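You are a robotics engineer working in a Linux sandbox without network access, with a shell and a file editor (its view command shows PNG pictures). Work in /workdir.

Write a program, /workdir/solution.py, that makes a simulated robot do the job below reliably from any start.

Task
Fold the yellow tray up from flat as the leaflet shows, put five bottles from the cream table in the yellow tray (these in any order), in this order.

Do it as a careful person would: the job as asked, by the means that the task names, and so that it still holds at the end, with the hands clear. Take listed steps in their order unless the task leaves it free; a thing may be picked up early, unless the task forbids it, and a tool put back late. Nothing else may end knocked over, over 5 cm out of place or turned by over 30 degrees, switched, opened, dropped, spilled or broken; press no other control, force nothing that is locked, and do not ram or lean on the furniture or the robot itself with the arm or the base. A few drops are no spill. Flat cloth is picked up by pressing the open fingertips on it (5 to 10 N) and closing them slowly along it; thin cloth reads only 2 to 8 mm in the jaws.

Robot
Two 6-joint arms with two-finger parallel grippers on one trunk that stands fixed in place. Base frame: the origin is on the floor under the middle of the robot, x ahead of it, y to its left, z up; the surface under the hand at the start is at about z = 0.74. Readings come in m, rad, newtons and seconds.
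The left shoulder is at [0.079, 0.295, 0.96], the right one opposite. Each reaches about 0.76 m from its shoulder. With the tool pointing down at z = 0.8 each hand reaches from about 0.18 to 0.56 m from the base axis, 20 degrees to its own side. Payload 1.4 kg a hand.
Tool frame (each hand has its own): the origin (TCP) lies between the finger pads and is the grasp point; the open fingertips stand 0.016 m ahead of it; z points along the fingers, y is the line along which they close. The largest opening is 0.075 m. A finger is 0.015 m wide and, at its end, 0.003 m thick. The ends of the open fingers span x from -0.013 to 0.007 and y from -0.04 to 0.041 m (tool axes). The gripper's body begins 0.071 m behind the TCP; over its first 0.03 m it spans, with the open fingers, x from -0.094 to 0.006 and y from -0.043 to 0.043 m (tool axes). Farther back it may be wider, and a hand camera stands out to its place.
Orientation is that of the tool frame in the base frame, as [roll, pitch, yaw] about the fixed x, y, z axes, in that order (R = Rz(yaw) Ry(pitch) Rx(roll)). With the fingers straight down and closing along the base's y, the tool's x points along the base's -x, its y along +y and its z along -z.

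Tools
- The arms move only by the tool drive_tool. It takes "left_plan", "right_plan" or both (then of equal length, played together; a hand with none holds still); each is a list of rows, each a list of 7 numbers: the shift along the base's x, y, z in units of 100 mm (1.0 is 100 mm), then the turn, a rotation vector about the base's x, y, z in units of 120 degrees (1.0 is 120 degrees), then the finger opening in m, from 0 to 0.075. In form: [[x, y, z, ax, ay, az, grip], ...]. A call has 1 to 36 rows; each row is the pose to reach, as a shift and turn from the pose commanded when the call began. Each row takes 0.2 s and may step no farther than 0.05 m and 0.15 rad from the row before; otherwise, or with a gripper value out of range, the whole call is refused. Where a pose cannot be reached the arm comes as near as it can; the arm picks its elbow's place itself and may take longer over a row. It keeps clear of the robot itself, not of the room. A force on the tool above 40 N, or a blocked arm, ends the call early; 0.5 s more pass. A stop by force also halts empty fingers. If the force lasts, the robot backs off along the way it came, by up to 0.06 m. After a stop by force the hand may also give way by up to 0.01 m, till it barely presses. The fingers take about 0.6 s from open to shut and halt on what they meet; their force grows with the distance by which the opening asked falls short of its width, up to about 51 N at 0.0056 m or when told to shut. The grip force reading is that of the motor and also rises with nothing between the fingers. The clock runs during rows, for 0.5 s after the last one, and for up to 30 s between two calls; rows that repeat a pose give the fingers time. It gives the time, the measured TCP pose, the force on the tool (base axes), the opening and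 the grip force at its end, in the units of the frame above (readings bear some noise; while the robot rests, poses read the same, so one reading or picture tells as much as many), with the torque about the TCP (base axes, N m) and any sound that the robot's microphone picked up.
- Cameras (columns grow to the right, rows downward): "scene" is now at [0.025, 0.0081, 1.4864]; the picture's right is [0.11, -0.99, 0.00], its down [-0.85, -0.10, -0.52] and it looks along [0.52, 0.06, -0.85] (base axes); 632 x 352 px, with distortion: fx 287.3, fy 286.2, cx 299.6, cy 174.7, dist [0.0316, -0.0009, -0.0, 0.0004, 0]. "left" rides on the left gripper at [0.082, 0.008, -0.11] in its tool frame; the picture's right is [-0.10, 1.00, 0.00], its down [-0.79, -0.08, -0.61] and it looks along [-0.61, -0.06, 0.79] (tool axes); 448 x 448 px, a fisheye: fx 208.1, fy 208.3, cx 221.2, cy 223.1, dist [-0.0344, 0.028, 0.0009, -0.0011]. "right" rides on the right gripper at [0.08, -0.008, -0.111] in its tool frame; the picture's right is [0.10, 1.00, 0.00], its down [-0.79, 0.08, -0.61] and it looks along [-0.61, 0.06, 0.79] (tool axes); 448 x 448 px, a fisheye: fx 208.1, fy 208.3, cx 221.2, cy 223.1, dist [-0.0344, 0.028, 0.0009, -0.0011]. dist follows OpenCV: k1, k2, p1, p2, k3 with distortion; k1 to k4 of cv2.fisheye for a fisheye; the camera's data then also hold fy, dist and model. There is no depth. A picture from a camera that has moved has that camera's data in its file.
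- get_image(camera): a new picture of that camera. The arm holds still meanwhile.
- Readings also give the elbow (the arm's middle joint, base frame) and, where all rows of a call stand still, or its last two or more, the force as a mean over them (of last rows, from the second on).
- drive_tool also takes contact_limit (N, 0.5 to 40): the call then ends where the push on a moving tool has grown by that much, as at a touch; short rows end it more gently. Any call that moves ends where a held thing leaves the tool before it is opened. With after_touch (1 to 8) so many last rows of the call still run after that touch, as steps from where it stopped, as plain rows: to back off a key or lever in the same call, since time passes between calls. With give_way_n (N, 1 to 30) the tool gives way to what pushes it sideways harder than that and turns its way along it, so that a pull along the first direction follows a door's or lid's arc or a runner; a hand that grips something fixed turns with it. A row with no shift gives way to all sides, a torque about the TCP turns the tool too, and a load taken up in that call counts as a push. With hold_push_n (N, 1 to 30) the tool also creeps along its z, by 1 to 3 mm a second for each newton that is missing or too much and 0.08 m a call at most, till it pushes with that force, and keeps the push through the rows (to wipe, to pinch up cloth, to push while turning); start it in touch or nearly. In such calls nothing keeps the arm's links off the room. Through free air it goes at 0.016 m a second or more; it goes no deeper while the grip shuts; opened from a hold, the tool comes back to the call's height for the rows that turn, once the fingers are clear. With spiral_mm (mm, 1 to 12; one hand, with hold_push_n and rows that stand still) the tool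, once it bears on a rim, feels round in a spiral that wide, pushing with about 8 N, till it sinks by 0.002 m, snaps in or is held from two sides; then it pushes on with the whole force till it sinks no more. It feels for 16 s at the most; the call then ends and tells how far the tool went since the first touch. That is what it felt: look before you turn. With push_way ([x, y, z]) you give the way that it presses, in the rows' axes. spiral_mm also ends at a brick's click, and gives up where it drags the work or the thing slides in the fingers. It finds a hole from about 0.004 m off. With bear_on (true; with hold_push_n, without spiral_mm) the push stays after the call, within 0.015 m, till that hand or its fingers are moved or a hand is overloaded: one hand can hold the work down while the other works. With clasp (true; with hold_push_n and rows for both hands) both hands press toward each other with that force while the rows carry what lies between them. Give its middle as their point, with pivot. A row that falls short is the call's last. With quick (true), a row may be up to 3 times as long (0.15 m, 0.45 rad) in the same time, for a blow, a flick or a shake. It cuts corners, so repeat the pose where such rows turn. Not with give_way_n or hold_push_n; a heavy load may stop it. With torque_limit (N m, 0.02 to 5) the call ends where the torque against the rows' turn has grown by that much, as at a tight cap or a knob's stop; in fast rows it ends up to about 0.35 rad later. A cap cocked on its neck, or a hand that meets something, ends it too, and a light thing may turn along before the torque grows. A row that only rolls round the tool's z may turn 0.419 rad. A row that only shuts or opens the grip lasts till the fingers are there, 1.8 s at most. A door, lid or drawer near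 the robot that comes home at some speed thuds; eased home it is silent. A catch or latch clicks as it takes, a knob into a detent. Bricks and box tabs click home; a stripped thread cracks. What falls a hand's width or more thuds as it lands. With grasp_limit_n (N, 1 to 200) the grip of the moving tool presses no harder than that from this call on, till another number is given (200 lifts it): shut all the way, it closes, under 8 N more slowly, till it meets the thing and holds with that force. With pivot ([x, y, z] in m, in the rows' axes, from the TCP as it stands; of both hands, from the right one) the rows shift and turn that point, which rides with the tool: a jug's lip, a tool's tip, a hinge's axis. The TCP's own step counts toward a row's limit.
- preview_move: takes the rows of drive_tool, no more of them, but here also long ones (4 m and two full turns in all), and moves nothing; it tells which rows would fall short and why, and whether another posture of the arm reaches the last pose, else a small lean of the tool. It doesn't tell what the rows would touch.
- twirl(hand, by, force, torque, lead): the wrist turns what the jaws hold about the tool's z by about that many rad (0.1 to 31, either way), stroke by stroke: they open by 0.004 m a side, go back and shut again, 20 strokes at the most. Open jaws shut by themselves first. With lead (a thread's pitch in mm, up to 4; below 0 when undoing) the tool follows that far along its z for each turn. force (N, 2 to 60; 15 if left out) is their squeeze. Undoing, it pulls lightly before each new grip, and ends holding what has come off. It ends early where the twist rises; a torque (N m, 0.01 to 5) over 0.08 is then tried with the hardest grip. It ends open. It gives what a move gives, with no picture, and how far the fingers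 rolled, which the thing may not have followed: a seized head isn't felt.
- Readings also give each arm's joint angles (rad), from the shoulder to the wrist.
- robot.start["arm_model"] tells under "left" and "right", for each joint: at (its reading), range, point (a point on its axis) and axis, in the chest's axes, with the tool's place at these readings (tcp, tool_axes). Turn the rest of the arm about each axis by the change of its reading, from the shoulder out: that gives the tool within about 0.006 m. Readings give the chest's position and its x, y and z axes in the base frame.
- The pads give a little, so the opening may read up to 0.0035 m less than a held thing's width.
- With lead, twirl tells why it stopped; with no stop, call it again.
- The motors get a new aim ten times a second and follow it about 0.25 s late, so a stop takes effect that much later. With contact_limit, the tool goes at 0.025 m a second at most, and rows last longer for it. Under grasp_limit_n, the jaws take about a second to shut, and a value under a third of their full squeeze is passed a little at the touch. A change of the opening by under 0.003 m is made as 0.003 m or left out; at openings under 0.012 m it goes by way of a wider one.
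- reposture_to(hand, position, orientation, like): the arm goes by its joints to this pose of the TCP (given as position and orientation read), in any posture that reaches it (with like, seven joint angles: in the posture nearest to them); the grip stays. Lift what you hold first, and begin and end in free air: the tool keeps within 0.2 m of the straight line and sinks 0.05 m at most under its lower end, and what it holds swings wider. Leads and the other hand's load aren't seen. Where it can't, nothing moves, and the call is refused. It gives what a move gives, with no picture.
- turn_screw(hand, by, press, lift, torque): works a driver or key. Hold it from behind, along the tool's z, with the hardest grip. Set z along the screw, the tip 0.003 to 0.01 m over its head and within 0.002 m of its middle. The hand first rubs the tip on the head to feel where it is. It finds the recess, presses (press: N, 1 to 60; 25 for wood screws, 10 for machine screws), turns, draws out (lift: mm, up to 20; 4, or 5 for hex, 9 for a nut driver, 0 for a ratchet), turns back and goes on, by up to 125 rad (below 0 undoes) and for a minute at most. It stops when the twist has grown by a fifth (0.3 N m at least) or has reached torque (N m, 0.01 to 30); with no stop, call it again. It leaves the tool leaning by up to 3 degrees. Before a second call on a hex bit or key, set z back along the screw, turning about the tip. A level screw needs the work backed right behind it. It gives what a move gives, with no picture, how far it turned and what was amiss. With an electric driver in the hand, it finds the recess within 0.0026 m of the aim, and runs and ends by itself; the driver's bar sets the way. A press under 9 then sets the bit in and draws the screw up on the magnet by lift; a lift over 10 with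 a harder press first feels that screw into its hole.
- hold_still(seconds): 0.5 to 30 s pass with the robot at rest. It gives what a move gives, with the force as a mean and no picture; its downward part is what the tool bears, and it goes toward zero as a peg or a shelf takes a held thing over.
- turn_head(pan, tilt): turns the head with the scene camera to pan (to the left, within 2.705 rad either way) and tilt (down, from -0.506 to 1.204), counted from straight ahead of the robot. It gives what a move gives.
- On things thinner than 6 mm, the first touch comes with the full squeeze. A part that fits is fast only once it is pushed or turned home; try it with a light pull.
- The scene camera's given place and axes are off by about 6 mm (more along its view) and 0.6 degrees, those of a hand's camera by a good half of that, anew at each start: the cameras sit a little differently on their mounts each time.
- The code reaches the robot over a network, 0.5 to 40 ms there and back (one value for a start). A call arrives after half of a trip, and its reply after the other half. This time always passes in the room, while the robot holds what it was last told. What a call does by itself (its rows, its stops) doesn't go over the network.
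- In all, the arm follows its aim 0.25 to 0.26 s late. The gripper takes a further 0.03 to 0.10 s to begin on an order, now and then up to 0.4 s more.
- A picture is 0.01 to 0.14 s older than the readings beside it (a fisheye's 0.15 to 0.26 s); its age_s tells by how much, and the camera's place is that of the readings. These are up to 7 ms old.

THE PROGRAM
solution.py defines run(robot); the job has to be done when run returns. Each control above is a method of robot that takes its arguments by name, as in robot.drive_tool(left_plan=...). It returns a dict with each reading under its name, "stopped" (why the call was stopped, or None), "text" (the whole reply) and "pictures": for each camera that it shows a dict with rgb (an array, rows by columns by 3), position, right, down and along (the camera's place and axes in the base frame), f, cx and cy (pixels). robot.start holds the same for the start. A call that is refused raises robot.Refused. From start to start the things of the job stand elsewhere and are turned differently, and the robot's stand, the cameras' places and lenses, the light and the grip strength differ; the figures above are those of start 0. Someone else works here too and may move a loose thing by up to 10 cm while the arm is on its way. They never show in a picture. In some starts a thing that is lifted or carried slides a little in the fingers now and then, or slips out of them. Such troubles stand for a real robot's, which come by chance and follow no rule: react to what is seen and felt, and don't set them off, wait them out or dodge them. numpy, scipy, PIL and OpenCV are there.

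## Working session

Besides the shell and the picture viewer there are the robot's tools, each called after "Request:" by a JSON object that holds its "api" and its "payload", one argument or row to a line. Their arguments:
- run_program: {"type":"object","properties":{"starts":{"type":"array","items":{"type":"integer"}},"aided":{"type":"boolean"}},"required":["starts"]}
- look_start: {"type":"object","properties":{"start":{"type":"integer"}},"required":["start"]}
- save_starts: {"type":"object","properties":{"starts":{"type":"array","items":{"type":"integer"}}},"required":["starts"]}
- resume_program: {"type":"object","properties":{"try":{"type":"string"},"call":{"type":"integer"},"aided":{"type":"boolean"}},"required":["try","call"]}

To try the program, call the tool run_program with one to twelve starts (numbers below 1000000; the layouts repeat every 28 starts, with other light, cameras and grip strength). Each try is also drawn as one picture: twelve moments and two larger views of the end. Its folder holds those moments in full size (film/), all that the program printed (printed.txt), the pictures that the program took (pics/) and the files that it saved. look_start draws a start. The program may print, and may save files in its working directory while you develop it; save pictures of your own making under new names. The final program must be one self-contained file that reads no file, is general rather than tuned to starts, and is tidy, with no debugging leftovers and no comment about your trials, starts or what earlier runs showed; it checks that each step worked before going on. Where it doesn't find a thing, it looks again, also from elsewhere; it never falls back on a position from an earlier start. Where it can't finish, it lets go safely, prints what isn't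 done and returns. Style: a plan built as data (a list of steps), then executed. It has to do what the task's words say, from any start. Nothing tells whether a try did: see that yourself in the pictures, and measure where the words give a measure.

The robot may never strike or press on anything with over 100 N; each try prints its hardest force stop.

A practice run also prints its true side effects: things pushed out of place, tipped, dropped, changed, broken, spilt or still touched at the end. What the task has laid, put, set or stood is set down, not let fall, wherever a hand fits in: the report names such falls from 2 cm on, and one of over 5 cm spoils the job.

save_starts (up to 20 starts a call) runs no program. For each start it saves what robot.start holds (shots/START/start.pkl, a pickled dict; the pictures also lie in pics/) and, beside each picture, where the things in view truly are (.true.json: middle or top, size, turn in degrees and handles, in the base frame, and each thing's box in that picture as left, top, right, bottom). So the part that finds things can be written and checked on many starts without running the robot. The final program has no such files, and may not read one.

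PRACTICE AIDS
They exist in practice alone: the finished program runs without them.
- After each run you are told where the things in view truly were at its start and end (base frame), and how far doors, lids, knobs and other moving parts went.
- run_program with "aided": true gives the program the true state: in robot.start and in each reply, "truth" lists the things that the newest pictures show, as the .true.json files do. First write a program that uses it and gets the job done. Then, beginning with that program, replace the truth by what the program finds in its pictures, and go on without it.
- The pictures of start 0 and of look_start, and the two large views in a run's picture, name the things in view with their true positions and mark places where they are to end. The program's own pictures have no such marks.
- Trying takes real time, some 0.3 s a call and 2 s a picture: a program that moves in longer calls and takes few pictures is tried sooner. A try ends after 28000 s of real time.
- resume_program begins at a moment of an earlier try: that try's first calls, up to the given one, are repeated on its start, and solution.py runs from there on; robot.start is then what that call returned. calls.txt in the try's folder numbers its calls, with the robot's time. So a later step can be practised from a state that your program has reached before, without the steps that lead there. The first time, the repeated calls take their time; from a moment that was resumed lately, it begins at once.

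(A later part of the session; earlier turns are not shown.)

```bash
cd /workdir && cat dev/h.py dev/tail.py mk3.sh out.sh dev/x0.py dev/x1.py
```

```text
# ===== dev harness
import pickle, io, contextlib, traceback, time
np.set_printoptions(precision=4, suppress=True, linewidth=200)
def mm(x): return np.round(A(x)*1000,1)
class _P(pickle.Pickler):
    def reducer_override(s,o):
        if not isinstance(o,type) and globals().get(type(o).__name__) is type(o) and type(o).__module__==__name__: return (dict,([('__cls__',type(o).__name__),*o.__dict__.items()],))
        return NotImplemented
def loadobj(f):
    memo={}
    def fix(o):
        if isinstance(o,dict):
            if id(o) in memo: return memo[id(o)]
            d={k:fix(v) for k,v in o.items()}
            if '__cls__' in d: C=globals()[d.pop('__cls__')]; x=C.__new__(C); x.__dict__.update(d); d=x
            memo[id(o)]=d; return d
        if isinstance(o,list): return [fix(v) for v in o]
        if isinstance(o,tuple): return tuple(fix(v) for v in o)
        return o
    raw=pickle.load(open(f,'rb')); return fix(raw)
def dumpobj(o,f):
    with open(f,'wb') as h: _P(h).dump(o)
TN={('wall',1):'front wall',('wall',-1):'back wall'}
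for _e,_s in((1,'right'),(-1,'left')): TN.update({('ear',1,_e):_s+' front ear',('ear',-1,_e):_s+' back ear',('outer',_e):_s+' outer wall',('top',_e):_s+' wall top',('inner',_e):_s+' inner wall'})
DEV=dict(calls=0,truth={},bottles=[],pics=0,quiet=False)
class Spy:
    def __init__(s,r): s.r=r; s.start=r.start; s.take(r.start)
    def take(s,r):
        for t in r.get('truth',[]):
            if t['name']!='bottle': DEV['truth'][t['name'].replace('yellow tray','').strip()]=t
        if 'truth' in r: DEV['bottles']=[t for t in r['truth'] if t['name']=='bottle']
    def __getattr__(s,n):
        f=getattr(s.r,n)
        if not callable(f) or n=='Refused': return f
        def g(**k):
            r=f(**k); DEV['calls']+=1; s.take(r); DEV['time']=r.get('time',DEV.get('time'))
            extra=[l for l in r['text'].split('\n') if not l.startswith(('left_','right_','chest','head','time','left joints','right joints','stops so far'))]
            if extra and n!='get_image': print('   note:',DEV['calls'],[e[:260] for e in extra])
            return r
        return g
def truth(): return {k:DEV['truth'][v]['now'] if v in DEV['truth'] else 0. for k,v in TN.items()}
def truetray():
    t=DEV['truth']['']; return Tray([*t['centre'][:2],.74],t['yaw']%180-90)
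def tang(): return ' '.join(k[0][0]+''.join('+' if v>0 else '-' for v in k[1:])+'=%.0f'%v for k,v in truth().items() if abs(v)>.7)
def save(name,job):
    r=job.rig.robot; job.rig.robot=None; dumpobj((job,dict(DEV)),f'ck_{name}.pkl'); job.rig.robot=r; print('CHECKPOINT',name,'call',DEV['calls'])
def load(robot,run,name):
    job,d=loadobj(f'/workdir/runs/{run}/ck_{name}.pkl'); DEV.update(d); job.rig.robot=robot; return job
def keep(job,cam,name):
    cv2.imwrite(f'x_{name}.png',cam.rgb[:,:,::-1]); dumpobj(dict(cam=cam,tray=job.tray,truth=truth(),all=DEV['truth'],bottles=DEV['bottles'],arms=job.rig.arms),f'x_{name}.pkl')
_run=run
def run(robot):
    f=io.StringIO(); t0=time.process_time()
    with contextlib.redirect_stdout(f):
        try: _run(Spy(robot))
        except Exception: print(traceback.format_exc()[-1100:])
        print('cpu %.0f s'%(time.process_time()-t0))
    open('out.txt','w').write(f.getvalue())
#!/bin/bash
cd /workdir; cat src/[a-f]_*.py dev/h.py "$@" dev/tail.py > solution.py; cat src/[a-f]_*.py dev/h.py > tmp/L.py; python3 -m py_compile solution.py
#!/bin/bash
d=$(ls -d /workdir/runs/* | sort -V | tail -1); echo $d; cut -c1-${1:-200} $d/out.txt
class Job: pass
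HOME={'left':[.3,.36,.92],'right':[.3,-.3,.92]}
def prologue(robot):
    j=Job(); j.rig=g=Rig(robot)
    for h in SIDES: g.move(h,[Way(HOME[h],DOWN,OPEN)])
    g.picture('scene'); j.tray=t=truetray()
    for h,sg in (('left',1),('right',-1)):
        views=[]
        for x,y,z,az,l in [(0,.05,.11,-60,15),(-.06,.09,.08,-10,25),(.05,.03,.09,-90,28),(-.04,.02,.06,-70,10),(0,.1,.11,-40,30),(.03,.04,.06,-80,20)]:
            g.move(h,[Way(t.at([x,sg*y,z]),t.T@aimed(az*sg,l))]); v=g.picture(h); p,R,_,n=track(v,t,radii=(24,16,10,6,4,3)); views.append((v,p,R)); print(n,end=' ')
        a=g.arms[h]; calibrate(a,t,views); print(h,mm(a.offset),mm(a.play),mm(a.mount_shift),mm(t.centre-truetray().centre))
        g.move(h,[Way(t.at([0,sg*.08,.14]),t.T@aimed(-60*sg,20)),Way(HOME[h],DOWN)])
    return j
def look(j,h,tool,name=None,free=()):
    """true place of the tool point in the tray frame; the tray is moved so that the arm agrees"""
    a=j.rig.arms[h]; t=j.tray; v=j.rig.picture(h); t.angles=truth()
    if name: keep(j,v,name)
    p,R,an,n=track(v,t,free); pl,ax=a.mounted(v); tip=p+R@ax.T@(tool-pl)
    t.T=turn(rotvec(v.R@R.T)*UP); t.centre=a.point(tool)-t.T@tip; j.n=n
    return tip
def gap(j): return round(float(apart(*[a.spheres() for a in j.rig.arms.values()]))*1000)
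def say(j,h,tag,tool=TIP):
    a=j.rig.arms[h]; print(tag,mm(j.tray.local(a.point(tool))),np.round(a.felt(tool)@j.tray.T,1),'gap',gap(j),tang())
def padpt(R,d,g): return A([.0073 if R[2,0]<0 else -.006,-np.sign(R[:,1]@d)*g/2,.016])
CORNERS=A([[x,y,.016] for x in(.0073,-.006) for y in(.0014,-.0014)])
def corner(R,d): return CORNERS[np.argmax(CORNERS@(R.T@d))]
def hold(j,h,x,y,R,F=15):
    t=j.tray; R=t.T@R; pt=corner(R,-UP); w=Way(t.at([x,y,.003]),R,0,tool=pt)
    j.rig.move(h,[w.but(UP*.1),w.but(UP*.015)]); j.rig.move(h,[w,w.but(force=-F*UP,rows=3)],step=.005); say(j,h,'hold',pt)
def unhold(j,h):
    w=j.rig.arms[h].aim(); j.rig.move(h,[w.but(force=NO_FORCE,rows=3),w.but(UP*.02,force=NO_FORCE,rows=2),w.but(UP*.12,force=NO_FORCE)])
def seat(j,h,E,d0,R,g,pt,Fd=1.):
    """land outside the edge point E and slide up to it"""
    t=j.tray; a=j.rig.arms[h]; p=E+d0*.005; w=Way(t.at(p),R,g,tool=pt)
    j.rig.move(h,[w.but(UP*.06),w.but(UP*.008)],step=.02)
    for i in range(6):
        tip=look(j,h,pt); print('  land',mm(tip),np.round(a.felt(pt)@t.T,1),j.n,gap(j))
        if tip[2]<.0005: break
        e=d0*((p-tip)@d0)
        e[2]=-min(tip[2]+.001,.005) if tip[2]<.004 or abs(e@d0)<.003 else .004-tip[2]
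        j.rig.move(h,[a.aim(pt).but(t.T@e,rows=2)],step=.004)
    w=a.aim(pt).but(-t.T@d0*((tip-E)@d0)); n=1.5
    for i in range(6):
        j.rig.move(h,[w.but(force=-t.T@d0*n-UP*Fd,rows=4)])
        tip=look(j,h,pt); print('  push',n,mm(tip),np.round(a.felt(pt)@t.T,1))
        if (tip-E)@d0<.0018 and n>2: break
        n+=1.2
def arc(j,h,d0,L,pt,N,groups,k=.15):
    t=j.tray; a=j.rig.arms[h]; d0=t.T@d0; H=a.point(pt)-d0*L; R=a.aim().R
    for grp in groups:
        j.rig.move(h,[Way(H+swing(d0,th)*L,R,None,-swing(d0,th)*N+swing(d0,th+90)*k*math.radians(min(th,.45*th+5.5))/L,pt) for th in grp],step=.006); th=grp[-1]; x=a.point(pt)-H; r=np.hypot(x@d0,x[2])
        print('  ',th,'r %.1f th %.1f'%(r*1000,math.degrees(math.atan2(x[2],x@d0))),np.round(a.felt(pt)@t.T,1),tang())
        if r<L-.012: break
def bend(th): return math.radians(min(th,.45*th+5.5))
def flick(j,h,E,d0,L,R,N=2.5,top=45,k=.07):
    t=j.tray; a=j.rig.arms[h]; pt=padpt(R,-t.T@d0,OPEN)
    seat(j,h,E,d0,R,OPEN,pt); d=t.T@d0; H=a.point(pt)-d*L
    ws=[Way(H+swing(d,th)*L,R,None,-swing(d,th)*N+swing(d,th+90)*k*bend(th)/L,pt) for th in np.arange(0,top+1,top/6)]
    j.rig.move(h,ws,step=.02); say(j,h,'flick',pt); w=ws[-1].but(force=NO_FORCE)
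    j.rig.move(h,[w.but(UP*.005+d*.005,rows=2),w.but(UP*.01+d*.035)]); say(j,h,'  after',pt)
def sweep(j,h,groups,tag='',step=.006):
    a=j.rig.arms[h]; t=j.tray
    for name,ws in groups:
        j.rig.move(h,ws,step=step); w=ws[-1]; print(' ',tag,name,'lag',mm((a.point(w.tool)-w.p)@t.T),np.round(a.felt(w.tool)@t.T,1),np.round(w.force@t.T,1),gap(j),tang())
def align(a,b):
    c=np.cross(a,b); return turn(unit(c+1e-12)*math.atan2(np.linalg.norm(c),a@b))
def wall_by_ear(j,h,s,e,tout,lean=22,top=80,k=.4):
    t=j.tray; a=j.rig.arms[h]; d=e*Y
    R=t.T@about(X,-e*8)@aimed(0,tout)
    j.rig.move(h,[Way(t.at([s*.088,e*.17,.1]),R,OPEN)])
    flick(j,h,A([s*.088,e*.176,0]),d,EAR,R)
    R=t.T@about(X,-e*lean)@aimed(0,tout); g=.05; pt=padpt(R,-t.T@d,g); th0=truth()['ear',s,e]; H=A([s*.092,e*EAR_ROOT,.0015]); psi=90-lean
    m0=min(.012,EAR*math.sin(math.radians(th0))-.001)
    def wp(th): return Way(t.at(H+swing(d,th)*EAR-swing(d,psi)*np.interp(th,[th0,psi],[m0,.022])+swing(d,psi-90)*.0015),R,g,tool=pt)
    w=wp(th0); j.rig.move(h,[w.but(t.T@d*.012+UP*.015)]); print('  tip',mm(look(j,h,pt,f'scoop{s}')),j.n); w=wp(th0)
    sweep(j,h,[('pre',[w.but(t.T@d*.008)]),('up',[wp(th) for th in np.linspace(th0,psi,6)])])
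    w=wp(psi); tool=pt*[1,0,1]; w=Way(w.p-t.T@swing(d,psi-90)*.0015,R,.0005,tool=tool,rows=5); j.rig.move(h,[w,w.but(rows=3)]); say(j,h,'pinch',tool); print('   w',a.width,j.rig.reply[h+'_gripper_force'])
    p0=t.local(a.point(tool)); HW=A([s*HALF_WIDTH,p0[1],.0015]); n0=swing(d,psi+90)
    def sp(th):
        Q=about(-s*Y,th); r=Q@(p0-HW); M=k*bend(th)+.05
        return Way(t.at(HW+r),t.T@align(n0,Q@n0)@t.T.T@R,None,t.T@np.cross(-s*Y,r)*M/(r@r),tool)
    sweep(j,h,[(th,[sp(th-10),sp(th)]) for th in range(20,top+1,20)],'swing'); look(j,h,tool,f'swing{s}')
    back=[sp(th).but(force=sp(th).force*f) for th,f in((top-15,.7),(top-30,.35),(top-42,0))]
    sweep(j,h,[('back',back)]); w=back[-1].but(grip=.04,rows=3); j.rig.move(h,[w,w.but(-w.R[:,2]*.06)]); say(j,h,'released'); look(j,h,tool,f'rel{s}')
def overfold(j,h,s,y,tout,top=160,k=.4,m=.010):
    t=j.tray; a=j.rig.arms[h]; R=t.T@aimed(0,tout); d=s*X; H=A([s*HALF_WIDTH,y,.0015]); th0=truth()['wall',s]
    pt=A([.0073 if s>0 else -.006,0,.016]); psi=90+tout if s>0 else 133-tout
    def wp(th,load=1):
        p=H+swing(d,th)*WALL-m*swing(d,max(psi,th))-swing(d,th+90)*.0015; r=WALL-m*(th>psi)
        M=k*min(math.radians(th-th0),bend(th))*load
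        return Way(t.at(p),R,0,t.T@swing(d,th+90)*M/r,pt)
    w=wp(th0); j.rig.move(h,[a.aim().but(UP*.02,grip=0),w.but(t.T@d*.015+UP*.06),w.but(t.T@d*.015+UP*.01)]); print('  tip',mm(look(j,h,pt,f'over{s}')),j.n); w=wp(th0)
    sweep(j,h,[('pre',[w.but(t.T@d*.006),w])]+[(th,[wp(th-10),wp(th)]) for th in range(60,top+1,20)],'over'); look(j,h,pt,f'flat{s}')
    sweep(j,h,[('back',[wp(top-x,max(0,1-x/75)) for x in range(15,91,15)]+[wp(top-90,0).but(t.T@d*.01+UP*.04)])]); look(j,h,pt,f'up{s}')
def push(j,h,groups,tag='',step=.006,load=NO_FORCE,cap=12):
    a=j.rig.arms[h]; t=j.tray
    for name,ws in groups:
        j.rig.move(h,[w.but(force=w.force+load) for w in ws],step=step); w=ws[-1]; f=a.felt(w.tool); load=f-w.force
        print(' ',tag,name,'lag',mm((a.point(w.tool)-w.p)@t.T),np.round(f@t.T,1),gap(j),tang())
        if np.linalg.norm(load)>cap: raise Trouble('blocked')
    return load
def preload(j,h,f):
    w=j.rig.arms[h].aim(corner(j.rig.arms[h].aim().R,-UP)); j.rig.move(h,[w.but(force=j.tray.T@A(f,float),rows=3)]); say(j,h,'preload',w.tool); print('   reading',j.rig.reply[h+'_contact_force'])
def overfold(j,h,s,y,R,top=155,wait=10):
    t=j.tray; a=j.rig.arms[h]; d=s*X; H=A([s*HALF_WIDTH,y,.0015]); th0=truth()['wall',s]
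    pt=corner(R,-d)*[1,0,1]; e=R@(A([0,0,-1.]) if pt[0]>0 else A([-.682,0,-.731])); psi=math.degrees(math.atan2(e[2],e@d)); R=t.T@R; print('psi',psi)
    def wp(th):
        edge=H+swing(d,th)*WALL-swing(d,th+90)*.0015
        m=np.interp(th,[80,max(psi,100)+5,135],[(edge[2]-.008)/math.sin(math.radians(psi)),.016,.012])
        return Way(t.at(edge-m*swing(d,max(psi,th))),R,0,tool=pt)
    w=wp(th0); j.rig.move(h,[a.aim().but(UP*.02,grip=0),w.but(t.T@d*.015+UP*.07),w.but(t.T@d*.012+UP*.003)]); print('  tip',mm(look(j,h,pt,f'over{s}')),j.n); w=wp(th0)
    l=push(j,h,[('pre',[w.but(t.T@d*.004),w])]+[(th,[wp(th)]) for th in (45,55,62,70,75,80,90,100,110,120,130,140,150,top,top)],'over',cap=20); j.rig.note(j.rig.robot.hold_still(seconds=wait)); look(j,h,pt,f'flat{s}')
    push(j,h,[(top-x,[wp(top-x)]) for x in range(15,91,15)]+[('off',[wp(70).but(t.T@d*.01+UP*.04)])],load=l*.7,cap=20); look(j,h,pt,f'up{s}')
def margin(j,h,ways,states,other=None,ignore=()):
    a=j.rig.arms[h]; t=j.tray
    R=A([w.R for w in ways]); p=A([w.p-w.R@w.tool for w in ways]); q,room=a.chain.ik(p,R); S=a.chain.spheres(q,A([w.grip for w in ways]))
    m=dict(reach=room.min()/10,table=(S[...,2]-.74-RADII-BERTH)[:,BACK>.02].min(),body=(box_distance(S,A([-1,-1,0]),A([.13,1,.92]))-RADII-.045)[:,:HAND+1].min())
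    pg=np.min([panel_gaps(S,t,st) for st in states],0); pg[:,BACK<.02,0]=1
    for n in ignore: pg[:,:FINGERS,NAMES.index(n)]=1
    m['tray']=pg.min()
    if other is not None: m['arm']=apart(S[:,None],other[None]).min()-.02
    return m,S
def st(j,**k):
    an=truth()
    for n,v in k.items(): an[{'wp':('wall',1),'wm':('wall',-1)}[n]]=v
    return an
def best(f,cands,tag):
    res=sorted([(min(min(m.values()),.012)-c[0],i,m) for i,c in enumerate(cands) for m in [f(*c[1:])]],reverse=True); _,i,m=res[0]
    print(tag,cands[i][1:],{k:round(v*1000) for k,v in m.items()}); return cands[i][1:]
def pose(tout,lean,roll): return about(X,lean)@aimed(0,tout,roll)
def autohold(j,h,states,other,F):
    t=j.tray; sg=j.rig.arms[h].sign
    def f(v,u,tout,lean,roll):
        R=t.T@pose(tout,lean,roll); w=Way(t.at([v,u,.003]),R,0,tool=corner(R,-UP)); return margin(j,h,[w,w.but(UP*.03),w.but(UP*.08)],states,other)[0]
    c=best(f,[((abs(v)*.03+abs(u)*.02+abs(lean)*3e-5+abs(tout)*3e-5),v,u,tout,lean,roll) for v in(-.03,0,.03) for u in sg*A([-.02,.01,.04,.07]) for tout in(0,15,30) for lean in -sg*A([0,15,25,35]) for roll in(0,)],'holder')
    hold(j,h,c[0],c[1],pose(*c[2:]),F)
def seat(j,h,E,d0,R,g,pt,Fd=1.):
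    t=j.tray; a=j.rig.arms[h]; p=E+d0*.006; w=Way(t.at(p),R,g,tool=pt)
    j.rig.move(h,[w.but(UP*.08),w.but(UP*.008)],step=.02); last=None
    for i in range(6):
        tip=look(j,h,pt); z=a.point(pt)[2]; print('  land',mm(tip),np.round(a.felt(pt)@t.T,1),j.n,gap(j))
        if tip[2]<.0003 or (last is not None and tip[2]<.002 and last-z<.0007): break
        e=(p-tip)*[1,1,0]; last=z
        e[2]=-min(tip[2]+.001,.005) if tip[2]<.004 or abs(e@d0)<.003 else .004-tip[2]
        j.rig.move(h,[a.aim(pt).but(t.T@e,rows=2)],step=.004)
    return Way(a.point(pt)-t.T@d0*((tip-E)@d0),R,g,tool=pt)
def flick(j,h,E,d0,L,R,N=3,top=45):
    t=j.tray; a=j.rig.arms[h]; pt=padpt(R,-t.T@d0,OPEN)
    w=seat(j,h,E,d0,R,OPEN,pt); d=t.T@d0; H=w.p-d*L
    ws=[w.but(force=-d*N-UP,rows=4),w.but(force=-d*N,rows=3)]+[Way(H+swing(d,th)*L,R,None,-swing(d,th)*N,pt) for th in [.4,.8,1.2,1.6,2.2,3,5,9]+list(np.linspace(15,top,5))]
    j.rig.move(h,ws,step=.02); say(j,h,'flick',pt); w=ws[-1].but(force=NO_FORCE)
    j.rig.move(h,[w.but(UP*.005+d*.005,rows=2),w.but(UP*.01+d*.035)]); say(j,h,'  after',pt)
def ear(j,h,s,e,tout,lean=18,top=167):
    t=j.tray; a=j.rig.arms[h]; d=e*Y
    R=t.T@about(X,-e*8)@aimed(0,tout)
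    flick(j,h,A([s*.088-.006,e*.176,0]),d,EAR,R)
    R=t.T@about(X,-e*lean)@aimed(0,tout); th0=truth()['ear',s,e]; H=A([s*.090,e*EAR_ROOT,.0015]); psi=90-lean
    def wp(th):
        g=np.interp(th,[40,100],[OPEN,.04]); pt=padpt(R,-t.T@d,g); pt[0]=0; edge=H+swing(d,th)*EAR-swing(d,th+90)*.0015
        m=min(.02,(edge[2]-.009)/math.sin(math.radians(psi))) if th<psi else .02
        return Way(t.at(edge-swing(d,max(psi,th))*m),R,g,tool=pt)
    w=wp(th0); j.rig.move(h,[w.but(t.T@d*.012+UP*.01)]); look(j,h,w.tool); w=wp(th0)
    sweep(j,h,[('up',[w.but(t.T@d*.008)]+[wp(th) for th in np.linspace(th0,130,10)])],step=.012)
    push(j,h,[(th,[wp(th)]) for th in (145,157,top,top)],'ear')
    j.rig.move(h,[wp(th) for th in range(150,60,-15)]+[wp(70).but(t.T@d*.012+UP*.06)],step=.015); look(j,h,TIP,f'ear{s}{e}'); say(j,h,'done')
def away(j,h): j.rig.move(h,[j.rig.arms[h].aim().but(UP*.03),Way(HOME[h],DOWN)])
def pivot(j,h,s,e,t0,t1,lean=0,grip=14,wait=20):
    t=j.tray; a=j.rig.arms[h]; H=A([s*HALF_WIDTH,e*EAR_ROOT,.0015]); d=s*X; tool=A([0,0,.016]); r=math.hypot(.018,.05); ph=math.degrees(math.atan2(.05,.018))
    def wp(th,g=0,F=0): return Way(t.at(H+swing(d,th+ph)*r),t.T@pose(t0+(t1-t0)*th/95,lean,0),g,t.T@swing(d,th+ph+90)*F,tool)
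    th0=truth()['wall',s]; w=wp(th0,.035); j.rig.move(h,[a.aim().but(UP*.03),w.but(UP*.07),w.but(UP*.025)]); print(mm(look(j,h,tool,f'p{s}')),j.n)
    j.rig.move(h,[wp(th0,.035)],step=.008); tip=look(j,h,tool); print(mm(tip),mm(t.local(wp(th0).p)))
    j.rig.move(h,[wp(th0).but(rows=2),wp(th0).but(rows=5)],grasp_limit_n=grip); print('w',a.width,j.rig.reply[h+'_gripper_force'])
    F=0
    for th in (8,16,25,35,45,55,65,75,85,92,96,96,-1,85,72,60,54):
        if th<0: j.rig.note(j.rig.robot.hold_still(seconds=wait)); print(mm(look(j,h,tool,f'p90{s}')),j.n); F*=.7; continue
        w=wp(th,0,F); j.rig.move(h,[w.but(rows=2)],step=.005); f=a.felt(tool)@t.T; F=f@swing(d,th+ph+90); x=t.local(a.point(tool))-H
        print(' ',th,'th %.1f r %.1f'%(math.degrees(math.atan2(x[2],x@d))-ph,1000*(np.hypot(x[0],x[2])-r)),np.round(f,1),'F %.1f'%F,gap(j),tang())
        if abs(F)>16: raise Trouble('F')
    w=Way(a.point(tool),a.pose()[1],.03,tool=tool,rows=3); j.rig.move(h,[w.but(grip=0),w,w.but(UP*.05)],grasp_limit_n=200); look(j,h,tool,f'pup{s}'); say(j,h,'done')
def edge_angle(p,s):
    x,z=s*p[0]-HALF_WIDTH,p[2]-.0015; al=np.linspace(0,.08,81); a=np.interp(al,[0,.04,.066,.08],[.0465,.044,.0307,.0235])
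    along=np.interp(math.hypot(x,z),np.hypot(al,a)[8:],al[8:]); return math.degrees(math.atan2(z,x)-math.atan2(along,np.interp(along,al,a))),along
def edgept(s,e,th,along):
    a=np.interp(along,[0,.04,.066],[.0465,.044,.0307]); return A([s*HALF_WIDTH,e*(EAR_ROOT),.0015])+swing(s*X,th)*a+swing(s*X,th+90)*along
def press(j,h,s,e,R,wait=20,along=.036):
    t=j.tray; a=j.rig.arms[h]; pt=A([.0007,0,.016]); d=s*X
    def wp(th,F=0): return Way(t.at(edgept(s,e,th,along)),t.T@R,0,-t.T@swing(d,th)*F,pt)
    th=truth()['wall',s]; w=wp(th); j.rig.move(h,[a.aim().but(UP*.03,grip=0),w.but(t.T@d*.018+UP*.08),w.but(t.T@d*.015)]); print(mm(look(j,h,pt,f'w0{s}')),j.n)
    j.rig.move(h,[wp(th).but(t.T@d*.005)]); F=0
    for i in range(30):
        w=wp(min(th+10,97),F+.5); j.rig.move(h,[w.but(rows=2)],step=.005); f=a.felt(pt)@t.T; p=t.local(a.point(pt)); th,al=edge_angle(p,s); F=max(0,-f@swing(d,th))
        print('  th %.1f al %.1f u %.1f F %.1f'%(th,al*1000,p[1]*1000,F),np.round(f,1),gap(j),tang())
        if th>92 or F>18: break
    j.rig.note(j.rig.robot.hold_still(seconds=wait)); print(mm(look(j,h,pt,f'w90{s}')),j.n)
    j.rig.move(h,[wp(90,F*.6),wp(75,F*.3),wp(60),wp(50),wp(50).but(UP*.04)]); look(j,h,pt,f'wup{s}'); say(j,h,'done')
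```

```bash
cd /workdir && cat dev/y0.py dev/y2.py dev/y1.py
```

```text
import copy
def state(t,pin=None,**k):
    n=copy.copy(t); n.angles=dict(t.angles)
    for a,v in k.items(): n.angles[{'wp':('wall',1),'wm':('wall',-1)}[a]]=v
    if pin:
        R,o=[f[NAMES.index(('wall',pin))] for f in frames(n.angles)]; n.T=t.T@R.T; n.centre=t.centre-n.T@o
    return n
def bulk(j,h,ways):
    a=j.rig.arms[h]
    R=A([w.R for w in ways]); p=A([w.p-w.R@w.tool for w in ways]); q,room=a.chain.ik(p,R); S=a.chain.spheres(q,A([w.grip for w in ways]))
    m=dict(reach=room.min()/10,table=(S[...,2]-.74-RADII-BERTH)[:,BACK>.02].min(),body=(box_distance(S,A([-1,-1,0]),A([.13,1,.92]))-RADII-.045)[:,:HAND+1].min())
    return m,S
def clear(S,st,touch=()):
    pg=panel_gaps(S,st,st.angles)
    for n in touch: pg[...,BACK<.03,NAMES.index(n)]=1
    return pg.min()
def pair(holders,workers,tag):
    """each: (cost,label,margins,spheres)"""
    sc=lambda c:min(min(c[2].values()),.012)-c[0]
    H=sorted(holders,key=sc,reverse=True)[:40]; W=sorted(workers,key=sc,reverse=True)[:40]; res=[]
    for a in H:
        for b in W:
            if a[1][0]==b[1][0]: continue
            g=apart(a[3][:1],b[3]).min()-.02
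            res.append((min(min(a[2].values()),min(b[2].values()),g,.012)-a[0]-b[0]-.05*abs(a[1][2]-b[1][1]),a,b,g))
    s,a,b,g=max(res,key=lambda r:r[0]); f=lambda m:{k:round(v*1000) for k,v in m.items()}
    print(tag,round(s*1000,1),'hold',a[1],f(a[2]),'work',b[1],f(b[2]),'gap',round(g*1000)); return a[1],b[1]
def plan_pin(j,s,top):
    t=j.tray; ths=[0,top/2,top]; key='wp' if s>0 else 'wm'; sts=[state(t,s,**{key:th}) for th in ths]; Hs=[];Ws=[]
    for h in SIDES:
        for u in np.arange(-.09,.091,.03):
            for tout in(-15,0,15,30):
                for lean in(-40,-25,-10,10,25,40):
                    for roll in(-90,-45,0,45,90):
                        R=t.T@pose(tout,lean,roll); w=Way(t.at([s*.083,u,.003]),R,0,tool=corner(R,-UP)); m,S=bulk(j,h,[w,w.but(UP*.05)])
                        if m['reach']<0: continue
                        m['tray']=min(clear(S[0],st,[('wall',s)]) for st in sts); Hs.append((abs(lean)*3e-5+abs(tout)*3e-5,(h,s*.083,u,tout,lean,roll),m,S))
            for tout in s*A([-10,-5,0,8,15]):
                for lean in(-30,-20,-10,0,10,20,30):
                    for roll in(-90,90):
                        R=t.T@pose(tout,lean,roll); pt=padpt(R,t.T@X*s,OPEN); m,S=bulk(j,h,[Way(st.at([-s*.1173,u,0]),R,OPEN,tool=pt) for st in sts])
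                        if m['reach']<0: continue
                        m['tray']=min(clear(x,st,[('wall',-s),'floor']) for x,st in zip(S,sts)); Ws.append((abs(lean)*5e-5+abs(s*tout-8)*2e-4,(h,u,tout,lean,roll),m,S))
    return pair(Hs,Ws,f'pin{s}')
def pinlift(j,s,top,N=4.5,wait=8):
    t=j.tray; (hh,v,u,*o),(h,uw,*ow)=plan_pin(j,s,top); a=j.rig.arms[h]
    hold(j,hh,v,u,pose(*o),20); preload(j,hh,[-s*3.5,0,-20])
    R=t.T@pose(*ow); d0=-s*X; L=.1863; pt=padpt(R,-t.T@d0,OPEN)
    w=seat(j,h,A([-s*.1173,uw,0]),d0,R,OPEN,pt); d=t.T@d0; H=w.p-d*L
    def wp(th,n=N,m=1): return Way(H+swing(d,th)*L,R,None,-swing(d,th)*n+swing(d,th+90)*m*min(th/10,1)*2.,pt)
    sweep(j,h,[('in',[w.but(force=-d*N-UP,rows=5),w.but(force=-d*N,rows=3)]),('3',[wp(th) for th in(.15,.3,.5,.8,1.2,2,3)])]+[(th,[wp(th).but(rows=2)]) for th in(8,10,12,15,20,25,30,40,50,top)],step=.012)
    j.rig.note(j.rig.robot.hold_still(seconds=wait)); keep(j,j.rig.picture('scene'),f'top{s}'); say(j,h,'top',pt)
    sweep(j,h,[(th,[wp(th+5,n,0),wp(th,n,0)]) for th,n in((45,3),(35,2),(25,1),(20,0))],step=.012)
    w=a.aim(pt); j.rig.move(h,[w.but(d*.03)]); keep(j,j.rig.picture('scene'),f'let{s}'); say(j,h,'let',pt)
    unhold(j,hh); keep(j,j.rig.picture('scene'),f'free{s}'); say(j,hh,'free')
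def travel(j,h,w,lift=.25):
    a=j.rig.arms[h]; q,room=a.chain.ik(w.p-w.R@w.tool,w.R); n=max(2,int(abs(q-a.goal).max()/.08)); f=np.arange(1,n+1)/n
    path=a.goal+(q-a.goal)*f[:,None]; bump=np.sin(np.pi*f)*min(lift,abs(q-a.goal).max()*.3)
    z=lambda d:a.chain.fk(path[n//2]+d*np.eye(6)[1])[0][2]
    path[:,1]+=bump*np.sign(z(.01)-z(0))
    j.rig.drive(h,path,a.grip+(w.grip-a.grip)*f,np.zeros((n,6)),np.zeros((n,3)))
def hold(j,h,x,y,R,F=15):
    t=j.tray; R=t.T@R; pt=corner(R,-UP); w=Way(t.at([x,y,.003]),R,0,tool=pt)
    travel(j,h,w.but(UP*.05)); j.rig.move(h,[w.but(UP*.015)]); j.rig.move(h,[w,w.but(force=-F*UP,rows=3)],step=.005); say(j,h,'hold',pt)
def unhold(j,h):
    w=j.rig.arms[h].aim(); j.rig.move(h,[w.but(force=NO_FORCE,rows=3),w.but(UP*.02,force=NO_FORCE,rows=2),w.but(UP*.06,force=NO_FORCE)])
def away(j,h): travel(j,h,Way(HOME[h],DOWN,j.rig.arms[h].grip))
def seat(j,h,E,d0,R,g,pt,Fd=1.):
    t=j.tray; a=j.rig.arms[h]; p=E+d0*.006; w=Way(t.at(p),R,g,tool=pt)
    travel(j,h,w.but(UP*.05)); j.rig.move(h,[w.but(UP*.008)],step=.02); last=None
    for i in range(6):
        tip=look(j,h,pt); z=a.point(pt)[2]; print('  land',mm(tip),np.round(a.felt(pt)@t.T,1),j.n,gap(j))
        if tip[2]<.0003 or (last is not None and tip[2]<.002 and last-z<.0007): break
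        e=(p-tip)*[1,1,0]; last=z
        e[2]=-min(tip[2]+.001,.005) if tip[2]<.004 or abs(e@d0)<.003 else .004-tip[2]
        j.rig.move(h,[a.aim(pt).but(t.T@e,rows=2)],step=.004)
    return Way(a.point(pt)-t.T@d0*((tip-E)@d0),R,g,tool=pt)
def wallway(t,s,u,al,gam,roll,d0=.018,n=0,g=0,F=0):
    Q=about(-s*Y,al-90); return Way(t.at(A([s*HALF_WIDTH,u,.0015])+Q@A([s*n,0,d0])),t.T@Q@pose(0,gam,roll),g,-UP*F)
def plan_wall(j,s,e,top,hands=SIDES,us=(.112,)):
    t=j.tray; t.angles=truth(); th0=t.angles['wall',s]; res=[]
    for h in hands:
        for al in range(40,91,5):
            for gam in range(-30,31,10):
                for roll in(90,-90):
                  for u in us:
                    ws=[wallway(t,s,e*u,al,gam,roll,.05,.02,.06),wallway(t,s,e*u,al,gam,roll,.02,.02,.06)]+[wallway(t,s,e*u,a,gam,roll) for a in np.linspace(al,top,5)]
                    m,S=bulk(j,h,ws); res.append((min(min(m.values()),.008)-abs(al-th0-15)*1e-4-abs(gam)*4e-5,(h,e*u,al,gam,roll),m))
    sc,c,m=max(res,key=lambda r:r[0]); print('wall',c,{k:round(v*1000) for k,v in m.items()}); return c
def wallpinch(j,h,s,u,al,gam,roll,d0=.018):
    t=j.tray; a=j.rig.arms[h]; rel=math.radians(al-truth()['wall',s]); n0,n1=d0*math.tan(rel)-.010,WALL*math.sin(rel)+.012
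    W=lambda d,n,g:wallway(t,s,u,al,gam,roll,d,n,g); g=n1-n0; n=(n0+n1)/2
    travel(j,h,W(.08,n,g)); j.rig.move(h,[W(.055,n,g)]); print(' tip',mm(look(j,h,TIP,f'wa{s}')),j.n)
    sweep(j,h,[('down',[W(d0+.003,n,g)]),('close',[W(d0,n*f,g*f).but(rows=2) for f in(.7,.4)]),('close',[W(d0,n*f,g*f).but(rows=2) for f in(.2,0,0)])],step=.012)
    print(' width',a.width,'tip',mm(look(j,h,TIP,f'wp{s}')),j.n)
def wallswing(j,h,s,u,gam,roll,angles,F=4,d0=.018):
    t=j.tray; a=j.rig.arms[h]
    for al in angles:
        if al<0: j.rig.note(j.rig.robot.hold_still(seconds=-al)); keep(j,j.rig.picture('scene'),f'wtop{s}'); continue
        w=wallway(t,s,u,al,gam,roll,d0,F=F); j.rig.move(h,[w],turn_step=.08); R=t.T.T@a.pose()[1]; nrm=R[:,1]*np.sign(R[:,1]@swing(s*X,al+90))
        print(al,'hand %.1f'%(math.degrees(math.atan2(nrm[2],nrm[0]*s))%360-90),'lag',mm((a.point()-w.p)@t.T),np.round(a.felt()@t.T,1),'w',a.width,tang(),DEV['truth']['']['tilt'],DEV['truth']['']['centre'])
def release(j,h,g=.03,back=.06):
    a=j.rig.arms[h]; w=a.aim().but(force=NO_FORCE,rows=2); j.rig.move(h,[w,w.but(grip=g,rows=3),w.but(-w.R[:,2]*back,grip=g)]); truelook(j,h,"rel"); say(j,h,"released")
def truelook(j,h=None,name=None):
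    v=j.rig.picture(h or 'scene'); n=truetray(); j.tray.centre,j.tray.T=n.centre,n.T; j.tray.angles=truth()
    if name: keep(j,v,name)
def wallpinch(j,h,s,u,gam,roll,F=12,al=89):
    t=j.tray; a=j.rig.arms[h]; R=t.T@about(-s*Y,al-90)@pose(0,gam,roll); k=-np.sign(R[:,1]@t.T@X*s)
    def W(g,z,F=0,v=.064): return Way(t.at([s*v,u,.003+z]),R,g,-UP*F,A([.0073 if R[2,0]<0 else -.006,k*g/2,.016]))
    travel(j,h,W(.068,.07)); j.rig.move(h,[W(.068,.035)]); truelook(j,h,f'wa{s}')
    sweep(j,h,[('down',[W(.068,.005),W(.068,0),W(.068,0,F).but(rows=3)])]+[(g,[W(g,0,F,.066).but(rows=2)]) for g in(.05,.04,.03,.02,.01,0,0)],step=.012)
    truelook(j,h,f'wp{s}'); print(' width',a.width,mm(t.local(a.point())))
def earswing(j,h,s,e,tout,top,lean=22,wait=20,holder=None):
    t=j.tray; a=j.rig.arms[h]; d=e*Y; t0=np.clip(tout,0,15)
    flick(j,h,A([s*.086,e*.176,0]),d,EAR,t.T@pose(t0,-e*8,0)); truelook(j,h)
    th0=t.angles['ear',s,e]; H=A([s*.092,e*EAR_ROOT,.0015]); psi=90-lean; g=.05; m0=min(.012,EAR*math.sin(math.radians(th0))-.007)
    def wp(th):
        f=(th-th0)/(psi-th0); R=t.T@pose(t0+(tout-t0)*f,-e*lean,0); pt=padpt(R,-t.T@d,g); pt[0]=0
        return Way(t.at(H+swing(d,th)*EAR-swing(d,psi)*(m0+(.030-m0)*f)+swing(d,psi-90)*.0015),R,g,tool=pt)
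    w=wp(th0); sweep(j,h,[('pre',[w.but(t.T@d*.012+UP*.015),w.but(t.T@d*.008)]),('up',[wp(th) for th in np.linspace(th0,psi,6)])])
    w=wp(psi); w=Way(w.p-t.T@swing(d,psi-90)*.0015,w.R,.0005,rows=5); j.rig.move(h,[w,w.but(rows=3)]); say(j,h,'pinch')
    if holder: unhold(j,holder); away(j,holder)
    truelook(j,h,'earpinch'); p0=t.local(a.point()); R=a.pose()[1]; HW=A([s*HALF_WIDTH,p0[1],.0015])
    def sp(th,F=3): Q=about(-s*Y,th); return Way(t.at(HW+Q@(p0-HW)),t.T@Q@t.T.T@R,0,-UP*F)
    sweep(j,h,[(th,[sp(th-10),sp(th)]) for th in list(range(20,top-5,20))+[top]],'swing',.02); j.rig.note(j.rig.robot.hold_still(seconds=wait)); truelook(j,h,'eartop'); print(tang(),DEV['truth']['']['tilt'])
    rest=.62*(top-10); j.rig.move(h,[sp(th) for th in np.linspace(top,rest,4)]); release(j,h,.04); truelook(j)
def fingerpt(R,d,g,x=0):
    """tip of the finger that lies toward d"""
    return A([x,np.sign(R[:,1]@d)*g/2,.016])
def earfold(j,h,s,e,lean,roll,gf=.012,z=.030,r=.044):
    t=j.tray; a=j.rig.arms[h]; R=t.T@pose(0,-e*lean,roll); Rl=t.T.T@R; th=t.angles['wall',s]; ph0=t.angles['ear',s,e]
    H=A([s*(HALF_WIDTH+.035/math.tan(math.radians(th))),e*EAR_ROOT,z])
    # the finger's outline at the height of the ear's top
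    depth=(.047-z); k=np.sign(Rl[:,1]@(-s*X)); O=A([[x,k*y,.016-dz] for dz in(0,depth) for x in(.0073,-.006-.93*dz) for y in(0,.0014+.25*dz)]); O=(O-A([0,0,.016]))@Rl.T
    def wp(ph,g=OPEN,extra=0):
        d=swing(e*Y,ph,-s*X); n=swing(e*Y,ph+90,-s*X); p=H+d*r-n*((O@n).max()+.0015+extra)
        return Way(t.at(p),R,g,tool=fingerpt(Rl,-s*X,g))
    w=wp(ph0,OPEN,.012); travel(j,h,w.but(UP*.05)); j.rig.move(h,[w],step=.015)
    sweep(j,h,[(b,[wp(ph) for ph in np.linspace(a0,b,5)]) for a0,b in((ph0,60),(70,100),(105,140))],step=.012)
    w=Way(t.at([s*(HALF_WIDTH+.0015-gf/2+.002),e*(EAR_ROOT-r+.004),z]),R,gf,rows=5); sweep(j,h,[('pinch',[w,w.but(rows=3)])]); truelook(j,h,f'earp{s}{e}')
    w2=wp(120); j.rig.move(h,[w2.but(rows=4),wp(100).but(UP*.01),wp(100).but(UP*.05)],step=.015); truelook(j,h,f'ear{s}{e}'); say(j,h,'done')
def travel(j,h,w,lift=.06):
    a=j.rig.arms[h]; q,room=a.chain.ik(w.p-w.R@w.tool,w.R); n=max(2,int(abs(q-a.goal).max()/.08)); f=np.arange(1,n+1)/n
    path=a.goal+(q-a.goal)*f[:,None]; p,R=a.chain.fk(path)[:2]
    z0=min(a.chain.fk(a.goal)[0][2],p[-1,2]); need=np.maximum(0,z0+np.sin(np.pi*f)*min(lift,abs(q-a.goal).max()*.1)-p[:,2])
    path=np.clip(a.chain.ik(p+need[:,None]*UP,R)[0],a.chain.range[:,0]+.05,a.chain.range[:,1]-.05); path[-1]=q
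    j.rig.drive(h,path,a.grip+(w.grip-a.grip)*f,np.zeros((n,6)),np.zeros((n,3)))
def flapup(j,h,e,tout,N=6.5,v=0):
    t=j.tray; a=j.rig.arms[h]; d0=e*Y; L=.102; R=t.T@pose(tout,-e*8,0); pt=padpt(R,-t.T@d0,OPEN)
    w=seat(j,h,A([v,e*.215,0]),d0,R,OPEN,pt); d=t.T@d0; H=w.p-d*L
    def wp(th,n,r=L,lean=8,m=0): return Way(H+swing(d,th)*r,t.T@pose(tout,-e*lean,0),None,-swing(d,th)*n+swing(d,th+90)*m,pt)
    sweep(j,h,[('in',[w.but(force=-d*N-UP,rows=5),w.but(force=-d*N,rows=3)]),('3',[wp(th,N) for th in(.3,.6,1,1.5,2,3)])]+[(th,[wp(th,N,m=min(th/10,1)*1.5).but(rows=2)]) for th in(6,10,15,20,25)],step=.012)
    sweep(j,h,[(th,[wp(th,n,r,l,2).but(rows=2)]) for th,n,r,l in((30,4,.098,12),(37,2,.092,16),(45,1,.087,20),(55,0,.083,20),(65,0,.08,20),(75,0,.08,20),(85,0,.08,20),(90,0,.08,20))],step=.012)
    keep(j,j.rig.picture('scene'),'up')
    sweep(j,h,[('back',[wp(th,0,.08,20,m) for th,m in((75,1.3),(60,.6),(45,0))]+[wp(40,0,.11,20),wp(50,0,.14,20)])],step=.015); truelook(j,h,'flap')
def roll(j,h,e,tout,r=.035):
    t=j.tray; a=j.rig.arms[h]; d=e*Y; H=A([0,e*.113,.0015]); C=A([0,e*.110,.051]); th0=t.angles['outer',e]
    def W(p,lean,g,F): 
        Rl=pose(tout,-e*lean,0); return Way(t.at(p),t.T@Rl,g,t.T@F,fingerpt(Rl,-d,g))
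    def up(th,F=0):
        psi=np.interp(th,[45,90],[60,75])+14; edge=H+swing(d,th)*.102+swing(d,th-90)*.003
        return W(edge-swing(d,max(psi,th))*.016,104-psi,np.interp(th,[45,90],[.01,.055]),swing(d,th+90)*F)
    def over(ph,F=0): return W(C+swing(UP,ph,-d)*r+swing(d,ph)*.0052,np.interp(ph,[0,90],[15,0]),.06,-swing(d,ph)*F)
    assert th0>20; w=up(th0); travel(j,h,w.but(t.T@d*.02+UP*.03)); j.rig.move(h,[w.but(t.T@d*.012)])
    l=push(j,h,[(th,[up(th).but(rows=2)]) for th in np.round(np.linspace(th0,90,6))]); keep(j,j.rig.picture('scene'),'r90')
    l=push(j,h,[(ph,[over(ph).but(rows=2)]) for ph in range(10,91,10)],load=l,cap=16); keep(j,j.rig.picture('scene'),'r180'); truelook(j,h,'h180'); save('over',j)
    l=push(j,h,[(ph,[over(ph).but(rows=2)]) for ph in range(100,141,10)],load=l,cap=16); keep(j,j.rig.picture('scene'),'r230'); truelook(j,h,'h230')
def sync(j,h):
    a=j.rig.arms[h]; p,R=a.chain.fk(a.order)[:2]; f0=a.felt(); r0=a.read
    print('fk err',mm(a.chain.fk(a.read)[0]-j.rig.reply[h+'_position']),j.rig.reply['time'])
    j.rig.note(j.rig.robot.reposture_to(hand=h,position=p.tolist(),orientation=Rotation.from_matrix(R).as_euler('xyz').tolist(),like=np.insert(a.order,2,0).tolist()))
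    print('sync',np.round(f0,1),np.round(a.felt(),1),mm(a.read-r0),j.rig.reply['time'])
def flapup(j,h,e,tout,v=-.03,lift=.028,lean=30):
    t=j.tray; a=j.rig.arms[h]; o=OTHER[h]; b=j.rig.arms[o]; d=e*Y; H=A([v,e*.113,.0015]); L=.102; Rl=pose(tout,-e*lean,0); R=t.T@Rl; pt=padpt(R,-t.T@d,OPEN); psi=90-lean
    def wp(th,m,n=0,f=0): return Way(t.at(H+swing(d,th)*L+swing(d,th-90)*.0015-swing(d,max(psi,th))*m),R,OPEN,t.T@(-d*n+swing(d,th+90)*f),pt)
    w=wp(10,.014); travel(j,h,w.but(t.T@d*.025+UP*.05)); j.rig.move(h,[w.but(t.T@d*.025)],step=.015); say(j,h,'ready',pt)
    held=b.aim(); j.rig.move(o,[held.but(force=NO_FORCE,rows=2),held.but(UP*lift,force=NO_FORCE,rows=4)]); keep(j,j.rig.picture('scene'),'lift'); say(j,o,'lifted')
    sweep(j,h,[('in',[w.but(rows=3),w.but(-t.T@d*.003,rows=2)]),('in2',[wp(10,.014,2.5).but(rows=3)]),('up',[wp(15,.014,2.5,1),wp(22,.014,2.5,1)])]); keep(j,j.rig.picture(h),'under')
    j.rig.move(o,[held.but(force=NO_FORCE,rows=4),held.but(rows=3)]); say(j,o,'down')
    sweep(j,h,[(th,[wp(th,m,n,2).but(rows=2)]) for th,m,n in((25,.015,2),(35,.018,1),(45,.02,.5),(55,.022,0),(65,.022,0),(75,.022,0),(85,.022,0),(90,.022,0))],step=.012)
    keep(j,j.rig.picture('scene'),'up')
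    sweep(j,h,[('back',[wp(th,.022,0,m) for th,m in((75,1.3),(60,.6),(45,0))]+[wp(40,.01).but(t.T@d*.015),wp(50,-.02).but(t.T@d*.02)])],step=.015); truelook(j,h,'flap')
def shift_bottle(j,h,p,q,az=0,lean=15):
    a=j.rig.arms[h]; R=aimed(az,lean); O=np.zeros(3); w=Way([*p,.78],R,OPEN,tool=O)
    travel(j,h,w.but(UP*.09)); sync(j,h); j.rig.move(h,[w],step=.02); keep(j,j.rig.picture(h),'bottle'); j.rig.move(h,[w.but(grip=.02,rows=5)],grasp_limit_n=20); print('w',a.width)
    v=Way([*q,.78],R,.02,tool=O); j.rig.move(h,[w.but(UP*.015,grip=.02),v.but(UP*.015),v,v.but(grip=OPEN,rows=4),v.but(UP*.09,grip=OPEN)],step=.015,grasp_limit_n=200)
def slide(j,o,dx,dy,dyaw=0):
    b=j.rig.arms[o]; t=j.tray; held=b.aim(); Q=about(UP,dyaw); w=held.but(p=t.centre+[dx,dy,0]+Q@(held.p-t.centre),R=Q@held.R)
    j.rig.move(o,[held.but(force=NO_FORCE,rows=2),held.but(UP*.004,force=NO_FORCE),w.but(UP*.004,force=NO_FORCE),w.but(force=NO_FORCE,rows=2),w.but(rows=3)],step=.015); truelook(j); say(j,o,'slid'); print(t.centre)
def latch(j,h,e,tout,r=.035):
    t=j.tray; a=j.rig.arms[h]; d=e*Y; C=A([0,e*.110,.051]); Rl=pose(tout,0,0)
    def over(ph,m):
        p=C+swing(UP,ph,-d)*r+swing(d,ph)*.0052; g=.1145+m-p@d
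        return Way(t.at(p),t.T@Rl,g,tool=fingerpt(Rl,-d,g))
    l=push(j,h,[(ph,[over(ph,m).but(rows=2)]) for ph,m in((140,.012),(145,.004),(152,0),(160,0),(170,0),(180,0))],load=a.felt(over(140,0).tool),cap=16)
    w=Way(t.at([0,e*.110,.017]),t.T@Rl,.002,rows=4); sweep(j,h,[('squeeze',[w,w.but(rows=3)])]); print('w',a.width,j.rig.clicks); keep(j,j.rig.picture(h),'sq')
    j.rig.move(h,[w.but(grip=.04),w.but(UP*.07,grip=.04)]); truelook(j,h,'latched'); keep(j,j.rig.picture('scene'),'latched_s'); say(j,h,'done')
def tab(e):
    an=truth(); o,tp,i=[an[k,e] for k in('outer','top','inner')]; c=np.radians(np.cumsum([o,tp,i])); L=A([48.5,6.5,50])
    return 'o %.1f t %.1f i %.1f tab u %.1f z %.1f'%(o,tp,i,113+L@np.cos(c),1.5+L@np.sin(c))
def run(robot):
    j=load(robot,'066_start19','sq'); t=j.tray; h='left'; a=j.rig.arms[h]; e=1
    Rl=pose(10,0,0); w=Way(t.at([0,e*.109,.024]),t.T@Rl,0,rows=3)
    def go(F,g,dz=0,D=0):
        j.rig.move(h,[w.but(-UP*dz,rows=1,force=-UP*D,grip=g),w.but(-UP*dz,rows=4,force=-UP*D,grip=g)],grasp_limit_n=F); print(F,g,dz,D,a.width,j.rig.reply[h+'_gripper_force'],np.round(a.felt()@t.T,1),mm(t.local(a.point())),tab(e),j.rig.clicks)
    for c in((200,.013),(200,.013),(5,0),(5,0),(7,0),(7,0),(7,0,.003,3),(7,0,.006,5),(200,.013),(200,.0105),(200,.0105),(200,.0105,.003,4),(200,.013),(200,.0095),(200,.0095,.003,4),(200,.0095,.006,8)): go(*c)
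```

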